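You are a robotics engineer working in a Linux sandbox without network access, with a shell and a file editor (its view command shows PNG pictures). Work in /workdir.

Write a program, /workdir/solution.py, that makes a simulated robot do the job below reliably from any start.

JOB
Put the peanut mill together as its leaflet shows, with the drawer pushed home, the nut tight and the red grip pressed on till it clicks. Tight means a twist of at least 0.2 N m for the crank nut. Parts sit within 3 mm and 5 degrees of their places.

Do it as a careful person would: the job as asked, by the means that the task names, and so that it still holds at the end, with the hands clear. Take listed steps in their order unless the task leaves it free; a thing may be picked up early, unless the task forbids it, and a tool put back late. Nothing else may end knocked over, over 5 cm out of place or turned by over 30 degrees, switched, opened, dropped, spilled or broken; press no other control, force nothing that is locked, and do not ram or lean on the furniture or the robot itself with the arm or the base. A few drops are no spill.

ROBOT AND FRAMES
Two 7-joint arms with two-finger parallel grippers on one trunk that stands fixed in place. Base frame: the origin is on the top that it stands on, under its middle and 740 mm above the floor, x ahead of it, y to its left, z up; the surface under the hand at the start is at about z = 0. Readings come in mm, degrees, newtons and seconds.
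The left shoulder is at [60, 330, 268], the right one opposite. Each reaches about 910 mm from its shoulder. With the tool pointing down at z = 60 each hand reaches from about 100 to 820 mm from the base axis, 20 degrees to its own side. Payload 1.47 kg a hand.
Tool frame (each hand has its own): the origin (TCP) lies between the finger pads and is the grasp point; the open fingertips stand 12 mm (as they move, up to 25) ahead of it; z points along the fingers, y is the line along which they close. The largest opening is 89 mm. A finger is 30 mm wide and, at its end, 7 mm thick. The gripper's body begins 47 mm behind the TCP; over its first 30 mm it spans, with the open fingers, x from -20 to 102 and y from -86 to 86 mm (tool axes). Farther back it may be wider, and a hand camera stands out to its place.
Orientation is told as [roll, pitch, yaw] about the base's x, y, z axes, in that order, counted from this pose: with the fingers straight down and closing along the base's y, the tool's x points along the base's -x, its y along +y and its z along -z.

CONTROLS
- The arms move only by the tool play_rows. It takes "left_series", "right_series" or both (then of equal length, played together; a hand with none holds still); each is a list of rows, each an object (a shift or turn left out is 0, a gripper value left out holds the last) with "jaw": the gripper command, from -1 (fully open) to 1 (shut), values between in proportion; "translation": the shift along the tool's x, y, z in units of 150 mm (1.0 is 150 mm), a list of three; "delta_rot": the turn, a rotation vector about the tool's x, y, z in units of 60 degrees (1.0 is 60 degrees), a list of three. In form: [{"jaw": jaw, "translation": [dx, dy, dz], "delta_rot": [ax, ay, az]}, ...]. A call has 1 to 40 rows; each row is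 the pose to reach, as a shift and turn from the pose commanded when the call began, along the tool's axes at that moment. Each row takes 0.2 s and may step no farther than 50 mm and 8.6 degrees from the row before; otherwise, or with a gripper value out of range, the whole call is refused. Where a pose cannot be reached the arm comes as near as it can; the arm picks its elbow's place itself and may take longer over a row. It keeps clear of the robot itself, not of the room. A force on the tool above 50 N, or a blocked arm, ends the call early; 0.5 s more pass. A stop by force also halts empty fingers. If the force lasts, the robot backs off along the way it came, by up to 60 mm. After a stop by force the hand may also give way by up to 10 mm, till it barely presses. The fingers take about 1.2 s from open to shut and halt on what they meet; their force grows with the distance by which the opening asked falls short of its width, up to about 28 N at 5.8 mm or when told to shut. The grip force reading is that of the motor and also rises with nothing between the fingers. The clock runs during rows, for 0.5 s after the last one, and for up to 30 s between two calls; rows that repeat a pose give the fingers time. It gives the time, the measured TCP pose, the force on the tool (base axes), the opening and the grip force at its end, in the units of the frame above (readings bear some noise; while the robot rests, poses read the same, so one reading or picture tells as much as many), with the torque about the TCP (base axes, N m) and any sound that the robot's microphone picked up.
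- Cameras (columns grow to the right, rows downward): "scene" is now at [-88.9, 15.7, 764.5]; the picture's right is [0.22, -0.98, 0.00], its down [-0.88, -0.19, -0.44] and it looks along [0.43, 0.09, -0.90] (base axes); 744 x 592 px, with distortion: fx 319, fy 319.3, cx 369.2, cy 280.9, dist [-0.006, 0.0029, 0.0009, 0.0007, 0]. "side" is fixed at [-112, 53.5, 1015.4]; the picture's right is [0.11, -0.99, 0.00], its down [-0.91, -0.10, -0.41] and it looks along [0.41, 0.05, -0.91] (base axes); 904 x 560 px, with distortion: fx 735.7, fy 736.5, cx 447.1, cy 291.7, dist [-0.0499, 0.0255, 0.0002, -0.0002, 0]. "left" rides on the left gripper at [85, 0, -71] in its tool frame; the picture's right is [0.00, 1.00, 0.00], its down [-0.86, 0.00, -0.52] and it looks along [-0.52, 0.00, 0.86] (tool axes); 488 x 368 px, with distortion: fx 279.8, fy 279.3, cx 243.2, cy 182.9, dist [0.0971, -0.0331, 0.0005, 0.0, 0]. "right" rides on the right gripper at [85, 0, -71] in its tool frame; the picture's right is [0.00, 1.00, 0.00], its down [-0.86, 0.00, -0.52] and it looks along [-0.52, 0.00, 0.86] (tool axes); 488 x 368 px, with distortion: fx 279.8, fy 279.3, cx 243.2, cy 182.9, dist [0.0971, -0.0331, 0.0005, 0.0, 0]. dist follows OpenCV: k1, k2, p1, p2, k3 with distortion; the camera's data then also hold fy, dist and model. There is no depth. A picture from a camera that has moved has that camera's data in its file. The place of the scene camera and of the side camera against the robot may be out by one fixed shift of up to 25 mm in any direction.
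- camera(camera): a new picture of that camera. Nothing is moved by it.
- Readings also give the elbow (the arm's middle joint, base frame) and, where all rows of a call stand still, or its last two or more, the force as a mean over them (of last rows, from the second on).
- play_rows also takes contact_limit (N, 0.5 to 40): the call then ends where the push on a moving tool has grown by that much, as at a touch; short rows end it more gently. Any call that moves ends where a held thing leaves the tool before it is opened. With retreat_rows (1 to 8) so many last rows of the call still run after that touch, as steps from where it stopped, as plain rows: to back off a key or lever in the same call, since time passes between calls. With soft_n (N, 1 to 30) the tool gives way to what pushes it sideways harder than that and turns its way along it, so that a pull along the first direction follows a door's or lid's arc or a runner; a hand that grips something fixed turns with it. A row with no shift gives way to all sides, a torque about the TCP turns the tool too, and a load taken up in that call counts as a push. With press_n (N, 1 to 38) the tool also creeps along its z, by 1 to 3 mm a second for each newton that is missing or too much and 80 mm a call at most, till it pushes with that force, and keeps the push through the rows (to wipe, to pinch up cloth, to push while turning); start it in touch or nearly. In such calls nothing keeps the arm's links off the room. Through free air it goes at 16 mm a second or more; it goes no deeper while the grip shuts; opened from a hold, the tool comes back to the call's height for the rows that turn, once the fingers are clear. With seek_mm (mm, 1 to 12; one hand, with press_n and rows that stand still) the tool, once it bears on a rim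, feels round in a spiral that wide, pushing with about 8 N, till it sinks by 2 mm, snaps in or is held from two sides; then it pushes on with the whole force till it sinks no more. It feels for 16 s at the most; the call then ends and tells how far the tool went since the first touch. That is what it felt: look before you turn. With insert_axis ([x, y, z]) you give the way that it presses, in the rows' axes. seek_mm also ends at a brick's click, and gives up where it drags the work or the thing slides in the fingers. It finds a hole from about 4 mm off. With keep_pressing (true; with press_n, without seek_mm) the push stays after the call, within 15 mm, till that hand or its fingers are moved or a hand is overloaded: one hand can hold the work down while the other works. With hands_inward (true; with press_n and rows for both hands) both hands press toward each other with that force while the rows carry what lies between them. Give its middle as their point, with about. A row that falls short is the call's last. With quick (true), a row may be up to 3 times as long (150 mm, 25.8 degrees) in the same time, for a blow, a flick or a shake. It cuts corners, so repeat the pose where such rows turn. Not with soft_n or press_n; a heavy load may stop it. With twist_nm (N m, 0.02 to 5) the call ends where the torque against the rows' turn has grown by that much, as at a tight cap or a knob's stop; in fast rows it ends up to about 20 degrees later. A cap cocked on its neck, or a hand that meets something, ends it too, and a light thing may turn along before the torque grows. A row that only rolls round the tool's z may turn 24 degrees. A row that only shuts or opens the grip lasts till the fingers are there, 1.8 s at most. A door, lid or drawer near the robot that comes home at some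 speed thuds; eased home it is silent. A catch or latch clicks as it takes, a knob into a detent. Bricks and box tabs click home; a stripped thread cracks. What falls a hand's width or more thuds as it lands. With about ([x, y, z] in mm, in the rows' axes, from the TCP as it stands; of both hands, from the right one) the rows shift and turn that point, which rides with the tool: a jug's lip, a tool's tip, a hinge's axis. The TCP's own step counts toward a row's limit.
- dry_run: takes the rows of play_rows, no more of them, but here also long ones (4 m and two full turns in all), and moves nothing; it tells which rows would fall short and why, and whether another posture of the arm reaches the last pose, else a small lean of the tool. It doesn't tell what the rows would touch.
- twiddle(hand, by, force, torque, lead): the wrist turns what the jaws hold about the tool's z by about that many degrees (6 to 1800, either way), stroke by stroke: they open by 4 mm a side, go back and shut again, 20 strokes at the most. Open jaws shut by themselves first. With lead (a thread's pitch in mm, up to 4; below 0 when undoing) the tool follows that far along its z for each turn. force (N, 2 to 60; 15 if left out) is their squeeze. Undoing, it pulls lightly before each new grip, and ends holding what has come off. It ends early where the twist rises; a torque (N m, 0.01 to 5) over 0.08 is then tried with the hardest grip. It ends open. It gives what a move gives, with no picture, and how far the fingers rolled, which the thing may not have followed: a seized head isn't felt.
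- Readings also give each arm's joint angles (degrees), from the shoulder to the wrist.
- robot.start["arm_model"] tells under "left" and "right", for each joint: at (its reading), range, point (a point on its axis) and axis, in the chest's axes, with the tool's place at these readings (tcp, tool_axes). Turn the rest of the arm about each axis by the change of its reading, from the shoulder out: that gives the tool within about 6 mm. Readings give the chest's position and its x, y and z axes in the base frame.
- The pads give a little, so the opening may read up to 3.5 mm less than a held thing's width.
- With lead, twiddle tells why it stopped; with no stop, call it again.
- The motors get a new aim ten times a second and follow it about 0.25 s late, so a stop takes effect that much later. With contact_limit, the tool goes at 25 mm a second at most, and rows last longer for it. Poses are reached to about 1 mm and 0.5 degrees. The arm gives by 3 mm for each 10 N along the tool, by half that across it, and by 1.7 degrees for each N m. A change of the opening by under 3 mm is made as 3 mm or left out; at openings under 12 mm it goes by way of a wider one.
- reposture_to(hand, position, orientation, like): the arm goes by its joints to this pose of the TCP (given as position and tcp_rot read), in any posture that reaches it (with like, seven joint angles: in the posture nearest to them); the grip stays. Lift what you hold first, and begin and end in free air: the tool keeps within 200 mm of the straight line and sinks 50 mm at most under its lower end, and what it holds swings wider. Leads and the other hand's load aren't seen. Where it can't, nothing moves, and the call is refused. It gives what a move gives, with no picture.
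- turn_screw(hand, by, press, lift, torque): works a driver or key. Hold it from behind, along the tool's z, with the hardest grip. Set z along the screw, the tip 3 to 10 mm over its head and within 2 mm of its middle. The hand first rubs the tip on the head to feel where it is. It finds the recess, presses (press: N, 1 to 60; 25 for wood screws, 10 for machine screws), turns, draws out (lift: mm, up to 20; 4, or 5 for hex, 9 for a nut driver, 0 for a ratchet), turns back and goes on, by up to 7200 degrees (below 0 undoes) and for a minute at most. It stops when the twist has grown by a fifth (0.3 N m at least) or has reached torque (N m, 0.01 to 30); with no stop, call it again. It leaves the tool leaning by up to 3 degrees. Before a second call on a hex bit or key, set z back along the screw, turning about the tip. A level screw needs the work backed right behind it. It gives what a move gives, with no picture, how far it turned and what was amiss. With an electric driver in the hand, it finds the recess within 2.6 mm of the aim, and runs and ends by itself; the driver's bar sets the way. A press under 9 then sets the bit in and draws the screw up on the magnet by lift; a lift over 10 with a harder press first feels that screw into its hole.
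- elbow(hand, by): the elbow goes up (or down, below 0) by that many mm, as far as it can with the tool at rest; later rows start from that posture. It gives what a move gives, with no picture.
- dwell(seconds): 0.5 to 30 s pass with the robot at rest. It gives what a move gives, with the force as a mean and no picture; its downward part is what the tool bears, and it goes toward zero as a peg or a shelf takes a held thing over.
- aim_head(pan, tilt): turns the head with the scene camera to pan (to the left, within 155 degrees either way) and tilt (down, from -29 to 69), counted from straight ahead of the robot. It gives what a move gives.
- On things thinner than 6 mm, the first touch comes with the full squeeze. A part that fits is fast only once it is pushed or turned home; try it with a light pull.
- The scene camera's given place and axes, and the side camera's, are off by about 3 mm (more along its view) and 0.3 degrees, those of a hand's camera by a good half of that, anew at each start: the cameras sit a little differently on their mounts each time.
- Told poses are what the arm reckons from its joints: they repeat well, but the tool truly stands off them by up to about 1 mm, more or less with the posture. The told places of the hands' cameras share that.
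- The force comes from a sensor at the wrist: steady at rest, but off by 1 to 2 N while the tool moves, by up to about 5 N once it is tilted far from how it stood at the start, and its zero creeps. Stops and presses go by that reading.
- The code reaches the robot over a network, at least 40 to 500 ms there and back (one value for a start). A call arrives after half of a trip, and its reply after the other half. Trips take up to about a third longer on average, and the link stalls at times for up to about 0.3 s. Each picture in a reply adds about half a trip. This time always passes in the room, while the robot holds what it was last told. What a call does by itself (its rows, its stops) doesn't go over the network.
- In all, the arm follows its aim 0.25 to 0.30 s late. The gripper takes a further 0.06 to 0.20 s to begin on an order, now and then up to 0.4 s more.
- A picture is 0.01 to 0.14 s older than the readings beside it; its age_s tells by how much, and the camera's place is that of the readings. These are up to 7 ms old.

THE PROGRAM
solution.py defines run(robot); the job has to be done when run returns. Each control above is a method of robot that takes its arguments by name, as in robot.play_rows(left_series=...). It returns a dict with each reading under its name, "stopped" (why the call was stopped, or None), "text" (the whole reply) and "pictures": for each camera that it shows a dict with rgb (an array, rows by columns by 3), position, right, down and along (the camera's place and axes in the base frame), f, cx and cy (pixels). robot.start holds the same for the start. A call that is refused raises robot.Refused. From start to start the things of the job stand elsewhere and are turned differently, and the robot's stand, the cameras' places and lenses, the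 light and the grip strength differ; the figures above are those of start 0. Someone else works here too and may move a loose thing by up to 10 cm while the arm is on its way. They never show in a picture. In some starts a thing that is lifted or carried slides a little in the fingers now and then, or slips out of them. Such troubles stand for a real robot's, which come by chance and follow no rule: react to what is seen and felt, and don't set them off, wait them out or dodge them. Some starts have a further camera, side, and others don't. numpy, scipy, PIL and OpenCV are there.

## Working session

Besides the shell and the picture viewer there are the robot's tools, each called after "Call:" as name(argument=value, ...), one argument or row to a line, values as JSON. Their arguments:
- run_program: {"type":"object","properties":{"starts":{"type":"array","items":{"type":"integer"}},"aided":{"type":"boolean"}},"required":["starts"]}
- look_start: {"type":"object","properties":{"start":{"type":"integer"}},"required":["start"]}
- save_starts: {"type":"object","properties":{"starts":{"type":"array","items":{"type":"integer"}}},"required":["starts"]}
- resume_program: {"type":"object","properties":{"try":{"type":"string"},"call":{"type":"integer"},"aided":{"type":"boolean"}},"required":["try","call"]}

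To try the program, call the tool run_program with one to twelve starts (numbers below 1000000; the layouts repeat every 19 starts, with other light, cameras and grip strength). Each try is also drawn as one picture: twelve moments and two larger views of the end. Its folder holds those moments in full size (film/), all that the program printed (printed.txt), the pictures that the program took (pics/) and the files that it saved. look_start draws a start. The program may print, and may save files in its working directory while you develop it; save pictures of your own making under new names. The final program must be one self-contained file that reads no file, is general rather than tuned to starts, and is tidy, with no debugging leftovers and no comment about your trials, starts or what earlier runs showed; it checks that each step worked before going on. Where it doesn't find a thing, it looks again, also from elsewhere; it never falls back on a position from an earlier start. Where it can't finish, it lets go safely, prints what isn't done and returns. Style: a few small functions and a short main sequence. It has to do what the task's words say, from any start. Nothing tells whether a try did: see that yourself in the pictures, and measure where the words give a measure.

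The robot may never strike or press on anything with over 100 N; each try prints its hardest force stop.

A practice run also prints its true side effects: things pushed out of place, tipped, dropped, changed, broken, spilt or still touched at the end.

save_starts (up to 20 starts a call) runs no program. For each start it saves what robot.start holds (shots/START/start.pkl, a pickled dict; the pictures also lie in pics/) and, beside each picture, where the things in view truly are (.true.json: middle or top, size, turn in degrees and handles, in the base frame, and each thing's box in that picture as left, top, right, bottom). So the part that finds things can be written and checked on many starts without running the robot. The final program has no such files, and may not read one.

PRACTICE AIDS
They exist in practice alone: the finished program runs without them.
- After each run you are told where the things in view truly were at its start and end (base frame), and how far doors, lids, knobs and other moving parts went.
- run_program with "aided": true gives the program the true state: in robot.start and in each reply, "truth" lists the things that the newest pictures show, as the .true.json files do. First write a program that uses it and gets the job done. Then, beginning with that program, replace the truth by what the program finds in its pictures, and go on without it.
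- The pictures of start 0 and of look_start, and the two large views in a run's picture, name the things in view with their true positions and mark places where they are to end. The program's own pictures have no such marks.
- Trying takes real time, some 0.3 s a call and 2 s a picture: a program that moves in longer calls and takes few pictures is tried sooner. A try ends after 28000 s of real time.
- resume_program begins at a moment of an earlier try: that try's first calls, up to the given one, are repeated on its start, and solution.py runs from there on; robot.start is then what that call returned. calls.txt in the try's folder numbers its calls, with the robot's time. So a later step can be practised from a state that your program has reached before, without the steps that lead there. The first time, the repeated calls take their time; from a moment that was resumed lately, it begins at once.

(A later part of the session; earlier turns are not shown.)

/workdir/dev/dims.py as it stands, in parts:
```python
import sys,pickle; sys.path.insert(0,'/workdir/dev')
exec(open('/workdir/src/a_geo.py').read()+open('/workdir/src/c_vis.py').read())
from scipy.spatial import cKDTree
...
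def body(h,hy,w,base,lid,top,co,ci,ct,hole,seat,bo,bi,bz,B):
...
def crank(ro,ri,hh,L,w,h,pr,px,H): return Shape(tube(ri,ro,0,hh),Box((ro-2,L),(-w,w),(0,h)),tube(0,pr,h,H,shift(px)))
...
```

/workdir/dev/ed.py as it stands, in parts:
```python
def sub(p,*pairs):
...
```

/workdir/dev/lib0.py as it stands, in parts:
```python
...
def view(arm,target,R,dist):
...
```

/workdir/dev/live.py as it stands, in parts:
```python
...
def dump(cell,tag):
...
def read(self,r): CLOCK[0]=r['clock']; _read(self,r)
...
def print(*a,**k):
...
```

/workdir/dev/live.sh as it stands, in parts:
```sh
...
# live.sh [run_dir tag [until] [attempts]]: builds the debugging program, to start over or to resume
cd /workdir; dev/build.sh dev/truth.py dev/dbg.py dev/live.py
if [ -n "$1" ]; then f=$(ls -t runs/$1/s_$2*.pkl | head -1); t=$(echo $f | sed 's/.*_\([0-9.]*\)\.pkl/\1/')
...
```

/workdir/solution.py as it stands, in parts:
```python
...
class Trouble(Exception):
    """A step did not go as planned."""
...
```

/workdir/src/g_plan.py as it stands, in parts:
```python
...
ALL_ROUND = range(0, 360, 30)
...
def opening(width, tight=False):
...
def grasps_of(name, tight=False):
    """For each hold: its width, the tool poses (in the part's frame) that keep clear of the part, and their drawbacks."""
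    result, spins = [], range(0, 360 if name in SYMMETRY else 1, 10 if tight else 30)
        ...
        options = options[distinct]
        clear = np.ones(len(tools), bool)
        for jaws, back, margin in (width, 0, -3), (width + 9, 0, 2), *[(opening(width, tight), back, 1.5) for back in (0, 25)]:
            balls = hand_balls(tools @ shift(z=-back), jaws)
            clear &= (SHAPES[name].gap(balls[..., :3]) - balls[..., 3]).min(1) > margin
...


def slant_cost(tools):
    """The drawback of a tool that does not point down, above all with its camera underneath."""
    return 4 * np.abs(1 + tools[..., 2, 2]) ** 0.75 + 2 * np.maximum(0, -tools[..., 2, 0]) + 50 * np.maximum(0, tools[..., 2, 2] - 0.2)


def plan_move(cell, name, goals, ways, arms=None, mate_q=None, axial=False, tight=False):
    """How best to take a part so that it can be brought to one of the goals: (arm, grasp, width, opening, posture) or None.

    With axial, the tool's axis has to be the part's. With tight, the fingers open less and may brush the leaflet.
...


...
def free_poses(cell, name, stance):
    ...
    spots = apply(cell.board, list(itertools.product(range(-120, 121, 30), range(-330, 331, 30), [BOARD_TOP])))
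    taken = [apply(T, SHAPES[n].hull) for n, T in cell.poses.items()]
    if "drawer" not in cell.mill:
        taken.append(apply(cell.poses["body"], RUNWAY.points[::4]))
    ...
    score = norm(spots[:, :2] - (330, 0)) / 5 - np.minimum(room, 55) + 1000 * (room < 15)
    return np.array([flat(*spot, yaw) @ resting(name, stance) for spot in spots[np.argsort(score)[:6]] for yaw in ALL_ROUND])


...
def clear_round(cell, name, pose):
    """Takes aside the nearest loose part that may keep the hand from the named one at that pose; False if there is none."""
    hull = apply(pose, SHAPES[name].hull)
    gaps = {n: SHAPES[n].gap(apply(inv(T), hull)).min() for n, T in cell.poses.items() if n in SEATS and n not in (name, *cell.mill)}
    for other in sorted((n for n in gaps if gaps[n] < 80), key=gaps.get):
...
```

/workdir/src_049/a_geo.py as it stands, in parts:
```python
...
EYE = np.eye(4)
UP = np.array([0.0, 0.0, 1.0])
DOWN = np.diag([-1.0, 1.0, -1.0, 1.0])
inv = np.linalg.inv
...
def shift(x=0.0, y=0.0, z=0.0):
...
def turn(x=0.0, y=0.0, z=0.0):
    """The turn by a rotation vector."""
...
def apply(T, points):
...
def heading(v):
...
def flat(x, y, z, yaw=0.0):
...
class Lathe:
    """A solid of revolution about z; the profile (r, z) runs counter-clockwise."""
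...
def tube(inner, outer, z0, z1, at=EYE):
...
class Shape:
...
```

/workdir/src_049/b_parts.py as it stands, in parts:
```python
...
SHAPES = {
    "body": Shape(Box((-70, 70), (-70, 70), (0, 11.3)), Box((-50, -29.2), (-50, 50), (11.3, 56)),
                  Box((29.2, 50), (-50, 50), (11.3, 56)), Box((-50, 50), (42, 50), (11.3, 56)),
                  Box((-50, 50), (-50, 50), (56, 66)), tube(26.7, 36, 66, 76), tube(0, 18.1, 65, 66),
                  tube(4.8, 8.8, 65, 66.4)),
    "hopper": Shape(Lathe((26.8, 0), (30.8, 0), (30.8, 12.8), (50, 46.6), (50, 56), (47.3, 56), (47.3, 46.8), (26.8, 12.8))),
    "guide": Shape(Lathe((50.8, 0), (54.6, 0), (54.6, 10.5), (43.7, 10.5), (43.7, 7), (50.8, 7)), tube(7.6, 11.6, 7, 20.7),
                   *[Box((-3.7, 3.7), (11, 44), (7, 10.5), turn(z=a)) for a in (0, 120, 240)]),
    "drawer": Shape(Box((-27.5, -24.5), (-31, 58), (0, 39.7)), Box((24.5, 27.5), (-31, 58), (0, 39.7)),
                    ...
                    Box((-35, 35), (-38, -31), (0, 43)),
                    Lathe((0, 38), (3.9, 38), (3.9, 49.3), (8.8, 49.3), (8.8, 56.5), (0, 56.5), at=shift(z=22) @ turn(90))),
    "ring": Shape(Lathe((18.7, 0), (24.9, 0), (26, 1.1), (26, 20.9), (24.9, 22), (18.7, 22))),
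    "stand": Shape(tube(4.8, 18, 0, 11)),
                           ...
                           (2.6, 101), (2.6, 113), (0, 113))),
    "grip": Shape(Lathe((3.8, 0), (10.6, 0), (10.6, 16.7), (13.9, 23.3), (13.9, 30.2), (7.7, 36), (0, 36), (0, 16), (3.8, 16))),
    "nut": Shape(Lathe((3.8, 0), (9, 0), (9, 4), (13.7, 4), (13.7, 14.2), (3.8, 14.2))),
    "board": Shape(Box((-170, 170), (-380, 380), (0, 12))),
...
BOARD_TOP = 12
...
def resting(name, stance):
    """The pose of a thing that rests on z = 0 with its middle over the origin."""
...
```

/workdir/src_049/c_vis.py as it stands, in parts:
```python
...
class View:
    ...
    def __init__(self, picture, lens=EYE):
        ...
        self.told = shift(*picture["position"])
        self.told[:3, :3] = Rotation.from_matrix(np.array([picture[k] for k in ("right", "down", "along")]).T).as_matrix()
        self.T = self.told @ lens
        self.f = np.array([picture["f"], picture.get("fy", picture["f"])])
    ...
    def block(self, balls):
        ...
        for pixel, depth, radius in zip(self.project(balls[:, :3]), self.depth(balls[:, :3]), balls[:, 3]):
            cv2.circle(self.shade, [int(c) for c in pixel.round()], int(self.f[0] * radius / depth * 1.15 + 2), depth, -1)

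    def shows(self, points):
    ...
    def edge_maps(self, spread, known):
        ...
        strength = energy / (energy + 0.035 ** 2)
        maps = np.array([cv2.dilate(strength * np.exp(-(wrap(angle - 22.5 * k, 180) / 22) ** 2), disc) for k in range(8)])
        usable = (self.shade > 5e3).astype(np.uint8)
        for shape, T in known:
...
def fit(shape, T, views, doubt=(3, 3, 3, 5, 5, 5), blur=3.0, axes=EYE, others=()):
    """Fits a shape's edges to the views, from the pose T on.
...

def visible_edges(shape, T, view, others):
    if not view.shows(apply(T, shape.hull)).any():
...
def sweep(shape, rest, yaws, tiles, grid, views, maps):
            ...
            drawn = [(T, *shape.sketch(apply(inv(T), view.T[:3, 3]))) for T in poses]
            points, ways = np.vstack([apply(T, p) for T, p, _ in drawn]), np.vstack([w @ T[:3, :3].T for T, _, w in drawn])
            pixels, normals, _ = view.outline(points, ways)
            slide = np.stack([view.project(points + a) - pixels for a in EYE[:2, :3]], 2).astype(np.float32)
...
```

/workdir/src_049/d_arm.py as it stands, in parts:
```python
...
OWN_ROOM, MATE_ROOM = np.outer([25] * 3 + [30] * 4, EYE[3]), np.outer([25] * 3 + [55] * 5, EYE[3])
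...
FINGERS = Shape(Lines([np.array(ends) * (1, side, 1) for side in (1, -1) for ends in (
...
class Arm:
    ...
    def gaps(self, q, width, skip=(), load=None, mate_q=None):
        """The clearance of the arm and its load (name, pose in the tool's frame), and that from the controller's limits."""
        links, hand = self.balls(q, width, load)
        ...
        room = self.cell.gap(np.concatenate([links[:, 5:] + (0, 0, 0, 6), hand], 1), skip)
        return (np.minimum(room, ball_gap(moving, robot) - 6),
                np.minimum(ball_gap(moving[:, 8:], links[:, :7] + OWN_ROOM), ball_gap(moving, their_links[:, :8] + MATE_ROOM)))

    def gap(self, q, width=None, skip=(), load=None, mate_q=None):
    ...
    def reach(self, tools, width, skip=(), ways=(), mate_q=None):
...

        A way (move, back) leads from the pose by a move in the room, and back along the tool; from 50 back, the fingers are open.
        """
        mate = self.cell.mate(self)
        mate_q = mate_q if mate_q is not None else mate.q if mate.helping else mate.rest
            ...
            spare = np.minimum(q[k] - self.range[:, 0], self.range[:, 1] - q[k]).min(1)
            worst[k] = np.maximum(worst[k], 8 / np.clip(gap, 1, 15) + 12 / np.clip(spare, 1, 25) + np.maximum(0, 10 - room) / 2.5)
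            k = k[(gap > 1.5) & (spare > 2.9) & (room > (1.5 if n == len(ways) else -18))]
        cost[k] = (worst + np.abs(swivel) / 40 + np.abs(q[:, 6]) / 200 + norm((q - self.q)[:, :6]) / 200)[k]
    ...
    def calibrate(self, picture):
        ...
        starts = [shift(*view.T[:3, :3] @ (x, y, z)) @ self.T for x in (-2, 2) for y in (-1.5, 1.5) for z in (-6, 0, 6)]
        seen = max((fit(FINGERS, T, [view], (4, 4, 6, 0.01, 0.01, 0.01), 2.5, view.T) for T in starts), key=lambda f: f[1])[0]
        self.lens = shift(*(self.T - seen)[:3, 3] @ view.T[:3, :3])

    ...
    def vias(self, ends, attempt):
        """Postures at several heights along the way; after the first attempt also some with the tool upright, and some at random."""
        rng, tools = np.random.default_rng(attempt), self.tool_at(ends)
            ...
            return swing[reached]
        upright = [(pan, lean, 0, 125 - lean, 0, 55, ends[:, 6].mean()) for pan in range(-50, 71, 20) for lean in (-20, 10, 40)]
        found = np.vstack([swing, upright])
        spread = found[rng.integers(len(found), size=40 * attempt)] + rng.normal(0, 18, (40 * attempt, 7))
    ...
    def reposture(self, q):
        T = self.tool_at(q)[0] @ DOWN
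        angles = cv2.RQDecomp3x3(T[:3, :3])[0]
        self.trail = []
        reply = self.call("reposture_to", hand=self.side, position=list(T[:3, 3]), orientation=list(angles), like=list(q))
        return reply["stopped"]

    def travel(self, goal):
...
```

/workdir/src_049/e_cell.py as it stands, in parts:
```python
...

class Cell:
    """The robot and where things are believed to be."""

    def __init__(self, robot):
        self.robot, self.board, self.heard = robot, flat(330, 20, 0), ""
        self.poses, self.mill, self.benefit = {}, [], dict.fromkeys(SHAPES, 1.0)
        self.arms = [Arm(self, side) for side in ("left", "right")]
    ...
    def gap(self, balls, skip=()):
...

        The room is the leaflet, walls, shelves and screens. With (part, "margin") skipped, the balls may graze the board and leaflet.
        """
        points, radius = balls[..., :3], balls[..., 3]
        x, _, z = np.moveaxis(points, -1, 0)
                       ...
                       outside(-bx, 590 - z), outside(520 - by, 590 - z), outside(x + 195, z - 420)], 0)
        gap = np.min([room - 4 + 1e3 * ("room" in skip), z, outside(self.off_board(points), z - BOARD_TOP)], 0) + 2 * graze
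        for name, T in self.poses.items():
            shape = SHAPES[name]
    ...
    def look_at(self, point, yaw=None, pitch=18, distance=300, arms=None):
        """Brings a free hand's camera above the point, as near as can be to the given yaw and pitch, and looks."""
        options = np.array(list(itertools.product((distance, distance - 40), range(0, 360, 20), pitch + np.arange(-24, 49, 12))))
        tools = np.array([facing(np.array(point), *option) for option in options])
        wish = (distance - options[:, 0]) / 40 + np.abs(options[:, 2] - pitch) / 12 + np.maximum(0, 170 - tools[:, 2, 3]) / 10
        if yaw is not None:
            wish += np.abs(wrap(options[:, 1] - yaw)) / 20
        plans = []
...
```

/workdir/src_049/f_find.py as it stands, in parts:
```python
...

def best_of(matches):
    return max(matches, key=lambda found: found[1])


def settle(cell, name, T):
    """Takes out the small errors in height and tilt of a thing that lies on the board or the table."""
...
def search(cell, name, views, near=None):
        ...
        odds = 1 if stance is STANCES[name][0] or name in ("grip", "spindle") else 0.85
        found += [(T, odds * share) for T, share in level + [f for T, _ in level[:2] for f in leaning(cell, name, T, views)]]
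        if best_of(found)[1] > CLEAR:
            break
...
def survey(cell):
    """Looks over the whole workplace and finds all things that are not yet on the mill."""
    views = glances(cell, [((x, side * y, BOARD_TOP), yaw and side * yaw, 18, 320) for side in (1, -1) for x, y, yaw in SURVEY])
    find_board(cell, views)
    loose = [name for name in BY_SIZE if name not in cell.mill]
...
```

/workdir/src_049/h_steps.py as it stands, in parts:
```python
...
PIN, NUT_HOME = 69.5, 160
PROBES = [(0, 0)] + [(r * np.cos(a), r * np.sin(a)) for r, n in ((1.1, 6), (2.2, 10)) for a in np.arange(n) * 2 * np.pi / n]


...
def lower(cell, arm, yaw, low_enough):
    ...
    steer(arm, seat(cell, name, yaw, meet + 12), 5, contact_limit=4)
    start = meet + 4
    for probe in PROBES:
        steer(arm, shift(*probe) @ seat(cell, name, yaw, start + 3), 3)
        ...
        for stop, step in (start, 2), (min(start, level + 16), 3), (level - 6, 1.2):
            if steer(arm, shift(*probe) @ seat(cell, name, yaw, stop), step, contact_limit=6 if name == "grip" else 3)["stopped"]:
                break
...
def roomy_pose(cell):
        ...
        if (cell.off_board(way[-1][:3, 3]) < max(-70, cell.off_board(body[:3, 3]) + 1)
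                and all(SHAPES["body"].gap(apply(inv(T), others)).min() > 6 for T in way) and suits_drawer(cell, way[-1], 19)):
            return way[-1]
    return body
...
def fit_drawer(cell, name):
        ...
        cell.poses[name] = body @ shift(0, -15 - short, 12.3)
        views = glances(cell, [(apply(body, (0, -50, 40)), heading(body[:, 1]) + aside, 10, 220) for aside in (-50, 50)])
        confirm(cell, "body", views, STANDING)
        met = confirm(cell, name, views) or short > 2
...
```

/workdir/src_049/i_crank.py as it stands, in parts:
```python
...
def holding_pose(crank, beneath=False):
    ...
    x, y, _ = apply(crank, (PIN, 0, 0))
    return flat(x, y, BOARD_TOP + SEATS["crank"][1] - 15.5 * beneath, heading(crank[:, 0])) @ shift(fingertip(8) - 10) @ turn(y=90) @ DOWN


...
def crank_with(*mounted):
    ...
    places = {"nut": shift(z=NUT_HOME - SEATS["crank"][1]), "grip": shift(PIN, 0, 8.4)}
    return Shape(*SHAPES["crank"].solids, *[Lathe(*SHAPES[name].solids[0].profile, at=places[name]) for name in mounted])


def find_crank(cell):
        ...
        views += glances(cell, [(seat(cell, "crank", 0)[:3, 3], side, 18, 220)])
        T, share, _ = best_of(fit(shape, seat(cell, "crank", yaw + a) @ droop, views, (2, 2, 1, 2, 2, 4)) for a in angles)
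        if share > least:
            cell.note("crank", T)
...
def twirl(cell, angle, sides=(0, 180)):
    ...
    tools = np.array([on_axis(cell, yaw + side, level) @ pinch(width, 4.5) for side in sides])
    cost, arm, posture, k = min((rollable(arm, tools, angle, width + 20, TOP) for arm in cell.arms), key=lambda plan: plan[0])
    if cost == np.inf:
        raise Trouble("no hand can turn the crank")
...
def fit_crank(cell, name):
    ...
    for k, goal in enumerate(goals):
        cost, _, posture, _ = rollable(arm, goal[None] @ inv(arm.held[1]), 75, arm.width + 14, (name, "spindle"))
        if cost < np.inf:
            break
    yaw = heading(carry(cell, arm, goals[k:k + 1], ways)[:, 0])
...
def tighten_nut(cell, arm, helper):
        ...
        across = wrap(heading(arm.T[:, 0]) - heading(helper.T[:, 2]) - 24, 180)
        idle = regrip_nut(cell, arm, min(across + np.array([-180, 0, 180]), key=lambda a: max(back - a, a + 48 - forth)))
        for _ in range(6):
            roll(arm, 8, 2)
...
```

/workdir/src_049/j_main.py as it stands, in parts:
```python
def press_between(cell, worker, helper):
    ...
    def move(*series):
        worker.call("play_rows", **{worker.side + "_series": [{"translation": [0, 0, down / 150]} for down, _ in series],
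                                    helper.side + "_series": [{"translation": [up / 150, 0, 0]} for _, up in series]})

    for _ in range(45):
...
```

```bash
cd /workdir; cp -r src /tmp/src_pre; cd dev; python - <<'P'
from ed import *
sub('src/b_parts.py',
('''(50, 46.6), (50, 56), (47.3, 56), (47.3, 46.8), (26.8, 12.8))),''','''(50, 46.6), (50, 56),
                          (47.3, 56), (47.3, 46.8), (26.8, 12.8))),'''),
('''(43.7, 7), (50.8, 7)), tube(7.6, 11.6, 7, 20.7),''','''(43.7, 7), (50.8, 7)),
                   tube(7.6, 11.6, 7, 20.7),'''),
('''(8.8, 56.5), (0, 56.5), at=shift(z=22) @ turn(90))),''','''(8.8, 56.5), (0, 56.5),
                          at=shift(z=22) @ turn(90))),'''),
('''(13.9, 30.2), (7.7, 36), (0, 36), (0, 16), (3.8, 16))),''','''(13.9, 30.2), (7.7, 36),
                        (0, 36), (0, 16), (3.8, 16))),'''))
sub('src/c_vis.py',
('''        self.told[:3, :3] = Rotation.from_matrix(np.array([picture[k] for k in ("right", "down", "along")]).T).as_matrix()
''','''        axes = np.array([picture[k] for k in ("right", "down", "along")]).T
        self.told[:3, :3] = Rotation.from_matrix(axes).as_matrix()
'''),
('''            cv2.circle(self.shade, [int(c) for c in pixel.round()], int(self.f[0] * radius / depth * 1.15 + 2), depth, -1)
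''','''            size = int(self.f[0] * radius / depth * 1.15 + 2)
            cv2.circle(self.shade, [int(c) for c in pixel.round()], size, depth, -1)
'''),
('''** 2), disc) for k in range(8)])''','''** 2), disc)
                         for k in range(8)])'''),
('''            points, ways = np.vstack([apply(T, p) for T, p, _ in drawn]), np.vstack([w @ T[:3, :3].T for T, _, w in drawn])
''','''            points = np.vstack([apply(T, p) for T, p, _ in drawn])
            ways = np.vstack([w @ T[:3, :3].T for T, _, w in drawn])
'''))
sub('src/d_arm.py',
('''"""The clearance of the arm and its load (name, pose in the tool's frame), and that from the controller's limits."""''',
 '''"""The clearance of the arm and its load (name, pose in the tool), and that from the controller's limits."""'''),
('''        return (np.minimum(room, ball_gap(moving, robot) - 6),
                np.minimum(ball_gap(moving[:, 8:], links[:, :7] + OWN_ROOM), ball_gap(moving, their_links[:, :8] + MATE_ROOM)))
''','''        limits = ball_gap(moving[:, 8:], links[:, :7] + OWN_ROOM), ball_gap(moving, their_links[:, :8] + MATE_ROOM)
        return np.minimum(room, ball_gap(moving, robot) - 6), np.minimum(*limits)
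'''),
('''        A way (move, back) leads from the pose by a move in the room, and back along the tool; from 50 back, the fingers are open.
''','''        A way (move, back) leads from the pose by a move in the room, and back along the tool;
        from 50 back, the fingers are open.
'''),
('''            worst[k] = np.maximum(worst[k], 8 / np.clip(gap, 1, 15) + 12 / np.clip(spare, 1, 25) + np.maximum(0, 10 - room) / 2.5)
''','''            cramped = 8 / np.clip(gap, 1, 15) + 12 / np.clip(spare, 1, 25) + np.maximum(0, 10 - room) / 2.5
            worst[k] = np.maximum(worst[k], cramped)
'''),
('''        seen = max((fit(FINGERS, T, [view], (4, 4, 6, 0.01, 0.01, 0.01), 2.5, view.T) for T in starts), key=lambda f: f[1])[0]
''','''        seen = best_of(fit(FINGERS, T, [view], (4, 4, 6, 0.01, 0.01, 0.01), 2.5, view.T) for T in starts)[0]
'''),
('''"""Postures at several heights along the way; after the first attempt also some with the tool upright, and some at random."""''',
 '''"""Postures at several heights along the way; in later attempts also upright and random ones."""'''),
('''ends[:, 6].mean()) for pan in range(-50, 71, 20) for lean in (-20, 10, 40)]''','''ends[:, 6].mean())
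                   for pan in range(-50, 71, 20) for lean in (-20, 10, 40)]'''),
('''        angles = cv2.RQDecomp3x3(T[:3, :3])[0]
        self.trail = []
        reply = self.call("reposture_to", hand=self.side, position=list(T[:3, 3]), orientation=list(angles), like=list(q))
        return reply["stopped"]
''','''        place, angles = list(T[:3, 3]), list(cv2.RQDecomp3x3(T[:3, :3])[0])
        self.trail = []
        return self.call("reposture_to", hand=self.side, position=place, orientation=angles, like=list(q))["stopped"]
'''))
sub('src/f_find.py',('''def best_of(matches):
    return max(matches, key=lambda found: found[1])


''',''),
('''        found += [(T, odds * share) for T, share in level + [f for T, _ in level[:2] for f in leaning(cell, name, T, views)]]
''','''        aslant = [f for T, _ in level[:2] for f in leaning(cell, name, T, views)]
        found += [(T, odds * share) for T, share in level + aslant]
'''),
('''18, 320) for side in (1, -1) for x, y, yaw in SURVEY])''','''18, 320)
                           for side in (1, -1) for x, y, yaw in SURVEY])'''))
sub('src/c_vis.py',('''def visible_edges(''','''def best_of(matches):
    return max(matches, key=lambda found: found[1])


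def visible_edges('''))
sub('src/e_cell.py',
('''        The room is the leaflet, walls, shelves and screens. With (part, "margin") skipped, the balls may graze the board and leaflet.
''','''        The room is the leaflet, walls, shelves and screens.
        With (part, "margin") skipped, the balls may graze the board and the leaflet.
'''),
('''        gap = np.min([room - 4 + 1e3 * ("room" in skip), z, outside(self.off_board(points), z - BOARD_TOP)], 0) + 2 * graze
''','''        board = outside(self.off_board(points), z - BOARD_TOP)
        gap = np.min([room - 4 + 1e3 * ("room" in skip), z, board], 0) + 2 * graze
'''),
('''        options = np.array(list(itertools.product((distance, distance - 40), range(0, 360, 20), pitch + np.arange(-24, 49, 12))))
''','''        pitches = pitch + np.arange(-24, 49, 12)
        options = np.array(list(itertools.product((distance, distance - 40), range(0, 360, 20), pitches)))
'''),
('''        wish = (distance - options[:, 0]) / 40 + np.abs(options[:, 2] - pitch) / 12 + np.maximum(0, 170 - tools[:, 2, 3]) / 10
''','''        wish = (distance - options[:, 0]) / 40 + np.abs(options[:, 2] - pitch) / 12
        wish += np.maximum(0, 170 - tools[:, 2, 3]) / 10
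'''))
sub('src/g_plan.py',
('''"""For each hold: its width, the tool poses (in the part's frame) that keep clear of the part, and their drawbacks."""''',
 '''"""For each hold: its width, the tool poses (in the part's frame) that clear the part, and their drawbacks."""'''),
('''        clear = np.ones(len(tools), bool)
        for jaws, back, margin in (width, 0, -3), (width + 9, 0, 2), *[(opening(width, tight), back, 1.5) for back in (0, 25)]:
''','''        clear, wide = np.ones(len(tools), bool), opening(width, tight)
        for jaws, back, margin in (width, 0, -3), (width + 9, 0, 2), (wide, 0, 1.5), (wide, 25, 1.5):
'''),
('''    return 4 * np.abs(1 + tools[..., 2, 2]) ** 0.75 + 2 * np.maximum(0, -tools[..., 2, 0]) + 50 * np.maximum(0, tools[..., 2, 2] - 0.2)
''','''    camera, fingers = tools[..., 2, 0], tools[..., 2, 2]
    return 4 * np.abs(1 + fingers) ** 0.75 + 2 * np.maximum(0, -camera) + 50 * np.maximum(0, fingers - 0.2)
'''),
('''"""How best to take a part so that it can be brought to one of the goals: (arm, grasp, width, opening, posture) or None.
''','''"""How best to take a part and bring it to one of the goals: (arm, grasp, width, opening, posture) or None.
'''),
('''    return np.array([flat(*spot, yaw) @ resting(name, stance) for spot in spots[np.argsort(score)[:6]] for yaw in ALL_ROUND])
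''','''    best = spots[np.argsort(score)[:6]]
    return np.array([flat(*spot, yaw) @ resting(name, stance) for spot in best for yaw in ALL_ROUND])
'''),
('''"""Takes aside the nearest loose part that may keep the hand from the named one at that pose; False if there is none."""''',
 '''"""Takes aside the nearest loose part that may be in the way of the named one at that pose; False if none is."""'''),
('''for n, T in cell.poses.items() if n in SEATS and n not in (name, *cell.mill)}''','''for n, T in cell.poses.items()
            if n in SEATS and n not in (name, *cell.mill)}'''))
sub('src/h_steps.py',
('''(r * np.cos(a), r * np.sin(a)) for r, n in ((1.1, 6), (2.2, 10)) for a in''','''(r * np.cos(a), r * np.sin(a))
                     for r, n in ((1.1, 6), (2.2, 10)) for a in'''),
('''    start = meet + 4
    for probe''','''    start, touch = meet + 4, 6 if name == "grip" else 3
    for probe'''),
('''contact_limit=6 if name == "grip" else 3)["stopped"]''','''contact_limit=touch)["stopped"]'''),
('''> 6 for T in way) and suits_drawer(cell, way[-1], 19)):''','''> 6 for T in way)
                and suits_drawer(cell, way[-1], 19)):'''),
('''        views = glances(cell, [(apply(body, (0, -50, 40)), heading(body[:, 1]) + aside, 10, 220) for aside in (-50, 50)])
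''','''        front = apply(body, (0, -50, 40))
        views = glances(cell, [(front, heading(body[:, 1]) + aside, 10, 220) for aside in (-50, 50)])
'''))
sub('src/i_crank.py',
('''    return flat(x, y, BOARD_TOP + SEATS["crank"][1] - 15.5 * beneath, heading(crank[:, 0])) @ shift(fingertip(8) - 10) @ turn(y=90) @ DOWN
''','''    end = flat(x, y, BOARD_TOP + SEATS["crank"][1] - 15.5 * beneath, heading(crank[:, 0]))
    return end @ shift(fingertip(8) - 10) @ turn(y=90) @ DOWN
'''),
('''    return Shape(*SHAPES["crank"].solids, *[Lathe(*SHAPES[name].solids[0].profile, at=places[name]) for name in mounted])
''','''    extra = [Lathe(*SHAPES[name].solids[0].profile, at=places[name]) for name in mounted]
    return Shape(*SHAPES["crank"].solids, *extra)
'''),
('''        T, share, _ = best_of(fit(shape, seat(cell, "crank", yaw + a) @ droop, views, (2, 2, 1, 2, 2, 4)) for a in angles)
''','''        starts = [seat(cell, "crank", yaw + a) @ droop for a in angles]
        T, share, _ = best_of(fit(shape, start, views, (2, 2, 1, 2, 2, 4)) for start in starts)
'''),
('''    cost, arm, posture, k = min((rollable(arm, tools, angle, width + 20, TOP) for arm in cell.arms), key=lambda plan: plan[0])
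''','''    plans = [rollable(arm, tools, angle, width + 20, TOP) for arm in cell.arms]
    cost, arm, posture, k = min(plans, key=lambda plan: plan[0])
'''),
('''        idle = regrip_nut(cell, arm, min(across + np.array([-180, 0, 180]), key=lambda a: max(back - a, a + 48 - forth)))
''','''        angle = min(across + np.array([-180, 0, 180]), key=lambda a: max(back - a, a + 48 - forth))
        idle = regrip_nut(cell, arm, angle)
'''))
sub('src/j_main.py',
('''        worker.call("play_rows", **{worker.side + "_series": [{"translation": [0, 0, down / 150]} for down, _ in series],
                                    helper.side + "_series": [{"translation": [up / 150, 0, 0]} for _, up in series]})
''','''        rows = {worker.side + "_series": [{"translation": [0, 0, down / 150]} for down, _ in series],
                helper.side + "_series": [{"translation": [up / 150, 0, 0]} for _, up in series]}
        worker.call("play_rows", **rows)
'''))
P
cd ..; awk 'length > 120 {print FILENAME":"FNR": "$0}' src/*.py; cd dev; (timeout 570 python mock.py 0 1 2 3 5 6 7 8 9 > /tmp/ma.txt 2>&1 &) ; timeout 570 python mock.py 10 11 12 13 14 15 16 17 18 > /tmp/mb.txt 2>&1; cat /tmp/ma.txt /tmp/mb.txt
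```

```text
0 rin:l0/0 t0 >(228,-83) dra:r0/0 rin:l0/0 spi:r7/90 hop:l0/0 gui:l0/0 team300r cra:l0/0 team300r nut:l0/0 team300r team-60r gri:l60/90 [room5] t82 >(296,-159) gri:l22/60 30 [2736. 1564.   19.]
1 gri:l8/90 t82 >(198,-83) dra:r0/0 rin:l15/15 spi:l0/0 hop:l0/0 gui:l0/0 team290r cra:l0/0 team290r nut:l0/0 team290r team-70r gri:l7/75 29 [2713. 1644.   24.]
2 dra:r0/0 rin:l30/30 t0 >(310,120) rin:l0/0 spi:l0/0 hop:l0/0 gui:l0/0 team300r cra:l0/0 team300r nut:l0/0 team300r team-60r gri:l8/90 32 [2963. 1675.   25.]
3 dra:r0/0 rin:l0/0 spi:l0/0 hop:l0/0 gui:l0/0 team60l cra:l0/0 team60l nut:r0/0 team60l team60l gri:r30/30 26 [2601. 1541.   20.]
5 dra:r0/0 [room5] rin:l0/0 spi:l0/0 hop:l0/0 gui:l0/0 team300r cra:l0/0 team300r nut:l0/0 team300r team-60r gri:l7/75 24 [2505. 1525.   18.]
6 body+14mm0 bod:l0/0 dra:r0/0 rin:l0/0 spi:l0/0 hop:l0/0 gui:l0/0 team60l cra:l0/0 team60l nut:r0/0 team60l team60l gri:r8/90 [room-7] 28 [2689. 1913.   20.]
7 dra:r0/0 rin:l0/0 spi:l0/0 hop:l0/0 gui:l0/0 team300r cra:r0/0 team60l nut:r0/0 team60l team60l gri:l8/90 t82 >(251,-91) gri:r7/75 30 [2807. 1803.   21.]
8 dra:r0/0 rin:r18/0 spi:r7/90 hop:l15/15 gui:l0/0 team290r cra:r0/0 team70l nut:r0/0 team70l team70l gri:r37/45 25 [3276. 2074.   22.]
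9 dra:l0/0 rin:l0/0 spi:r0/0 hop:l0/0 gui:l0/0 team300r cra:r0/0 team60l nut:r0/0 team60l team60l gri:r37/114 t82 >(325,-159) gri:r22/60 27 [2914. 1570.   24.]
10 rin:r0/0 t0 >(350,-150) dra:r0/0 rin:l0/0 spi:l0/0 [room10] hop:l0/0 gui:l0/0 team300r cra:l0/0 team300r nut:l0/0 team300r team-60r gri:l22/60 30 [2663. 1498.   25.]
11 dra:r0/0 rin:r0/0 spi:r0/0 hop:l0/0 gui:l0/0 team300r cra:l0/0 t0 >(459,133) cra:l0/0 team300r nut:l30/30 team300r team-60r gri:l22/60 25 [2972. 1845.   21.]
12 dra:l0/0 rin:l8/15 spi:l0/0 hop:l0/0 gui:l0/0 team60l cra:r0/0 team60l nut:r0/0 team60l team60l gri:r7/75 25 [2527. 1470.   20.]
13 body+20mm8 bod:r0/0 dra:r0/0 rin:l15/15 spi:r0/0 hop:l15/15 gui:r0/0 team60l cra:r0/0 team60l nut:r0/0 team60l team60l gri:r7/75 32 [3393. 2446.   22.]
14 dra:l0/0 rin:l0/0 spi:r0/0 hop:l0/0 gui:l0/0 team290r cra:l0/0 team290r nut:l0/0 team290r team-70r gri:l52/30 28 [2609. 1571.   23.]
15 dra:r0/0 rin:l0/0 spi:r0/0 hop:r0/0 gui:l0/0 team290r cra:r0/0 team290r nut:l0/0 team290r team-70r gri:l15/15 36 [3123. 1973.   24.]
16 gri:r8/90 t82 >(416,-11) dra:l0/0 rin:l29/15 spi:l0/0 hop:l0/0 gui:r15/15 team300r cra:r0/0 team300r nut:l0/0 team300r team-60r gri:l8/90 42 [3243. 2052.   31.]
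17 body+30mm8 bod:l0/0 dra:r0/0 rin:l15/15 spi:l0/0 hop:l0/0 gui:l0/0 team300r cra:l0/0 team300r nut:l0/0 [room10] team300r team-60r gri:l7/75 28 [2623. 1806.   15.]
18 dra:r0/0 rin:l15/15 spi:l0/0 hop:l0/0 gui:l0/0 team300r cra:l0/0 team300r nut:l15/15 team300r team-60r gri:l22/60 25 [2517. 1654.   17.]
```

```bash
cd /workdir/dev; python - <<'P'
from ed import *
sub('src/e_cell.py',
('''class Cell:
''','''class Poses(dict):
    def __missing__(self, name):
        raise Trouble("the place of the %s is not known" % name)


class Cell:
'''),
('''self.benefit = {}, [], dict''','''self.benefit = Poses(), [], dict'''))
P
grep -n "pickle" live.py dbg.py; cd ..; dev/build.sh; python - <<'P'
import ast,builtins,symtable
src=open('/workdir/solution.py').read()
g={}; exec(compile(src,'solution.py','exec'),g)
def walk(t):
    for s in t.get_symbols():
        if s.is_global() and s.is_referenced() and s.get_name() not in g and not hasattr(builtins,s.get_name()): print('undefined',s.get_name(),t.get_name())
        if t.get_type()=='function' and s.is_local() and not s.is_referenced() and s.get_name()!='_' and not any(s.get_name() in [x.get_name() for x in c.get_symbols()] for c in t.get_children()): print('unused',s.get_name(),t.get_name())
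    for c in t.get_children(): walk(c)
walk(symtable.symtable(src,'s','exec'))
import re
for n in list(g):
    if not n.startswith('__') and len(re.findall(r'\b%s\b'%n,src))<2: print('once',n)
for m in set(re.findall(r'def (\w+)\(self',src))|set(re.findall(r'self\.(\w+)',src)):
    if len(re.findall(r'\b%s\b'%m,src))<2: print('attr once',m)
P
grep -n "told" solution.py; wc solution.py
```

```text
live.py:9:    pickle.dump((cell.poses,cell.board,cell.mill,[(a.lens,a.held,a.helping,a.grip) for a in cell.arms]),open('s_%s_%.1f.pkl'%(tag,CLOCK[0]),'wb'))
live.py:93:        cell=Cell(robot); cell.poses,cell.board,cell.mill,st=pickle.load(open(RESUME,'rb')); tag=os.path.basename(RESUME).split('_')[1]
dbg.py:2:import pickle,time,os
dbg.py:19:    cell=Cell(robot); cell.poses,cell.board,st=pickle.load(open(path,'rb'))
undefined a top
undefined f top
undefined y top
undefined x top
undefined z top
undefined side top
undefined ends top
undefined yaw top
undefined slant top
undefined width top
undefined r top
undefined n top
unused eye edges
unused .0 genexpr
unused self gap
unused eye edges
unused .0 genexpr
unused points gap
unused sharp __init__
unused level __init__
unused .0 genexpr
unused .0 genexpr
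unused angle edge_maps
unused strength edge_maps
unused others fit
unused rest sweep
unused tile sweep
unused .0 genexpr
unused .0 genexpr
unused .0 genexpr
unused place free
unused self __missing__
unused T riders
unused .0 genexpr
unused point look_at
unused .0 genexpr
unused points colour
unused .0 genexpr
unused views leaning
unused odds leaning
unused odds search
unused .0 genexpr
unused .0 genexpr
unused T face_opening
unused patch face_opening
unused .0 genexpr
unused .0 genexpr
unused place grasps_of
unused depth grasps_of
unused cell check_hold
unused pad check_hold
unused .0 genexpr
unused hull clear_round
unused .0 genexpr
unused cell seats
unused .0 genexpr
unused cell in_runway
unused body in_runway
unused .0 genexpr
unused move roomy_pose
unused .0 genexpr
unused ways push
unused front fit_drawer
unused cell roll_range
unused places crank_with
unused droop find_crank
unused .0 genexpr
unused tools twirl
unused posture fit_crank
unused top fit_grip
once UP
attr once __missing__
260:        self.told = shift(*picture["position"])
262:        self.told[:3, :3] = Rotation.from_matrix(axes).as_matrix()
263:        self.T = self.told @ lens
576:        """Finds from the open fingers how far the camera sits from its told place."""
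 1887 11548 87506 solution.py
```

```bash
cd /workdir/dev; grep -n "\bUP\b\|\.told" live.py dbg.py truth.py base.py mock*.py | head; python - <<'P'
from ed import *
sub('src/a_geo.py',('''UP = np.array([0.0, 0.0, 1.0])
''',''))
sub('src/c_vis.py',('''        self.told = shift(*picture["position"])
        axes = np.array([picture[k] for k in ("right", "down", "along")]).T
        self.told[:3, :3] = Rotation.from_matrix(axes).as_matrix()
        self.T = self.told @ lens
''','''        told, axes = shift(*picture["position"]), np.array([picture[k] for k in ("right", "down", "along")]).T
        told[:3, :3] = Rotation.from_matrix(axes).as_matrix()
        self.T = told @ lens
'''))
sub('src/i_crank.py',('''        cost, _, posture, _ = rollable(arm, goal[None] @ inv(arm.held[1]), 75, arm.width + 14, (name, "spindle"))
        if cost < np.inf:
''','''        if rollable(arm, goal[None] @ inv(arm.held[1]), 75, arm.width + 14, (name, "spindle"))[0] < np.inf:
'''))
sub('dev/live.py',('pickle.dump((cell.poses,','pickle.dump((dict(cell.poses),'))
P
cd ..; dev/build.sh; cd dev; timeout 200 python mock.py 3; cd ..; grep -n "RESUME\|truth\|pickle\|open(" solution.py; cp -r src src_050
```

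```text
base.py:38:    return v.told@inv(Tc)
3 dra:r0/0 rin:l0/0 spi:l0/0 hop:l0/0 gui:l0/0 team60l cra:l0/0 team60l nut:r0/0 team60l team60l gri:r30/30 26 [2601. 1541.   20.]
```

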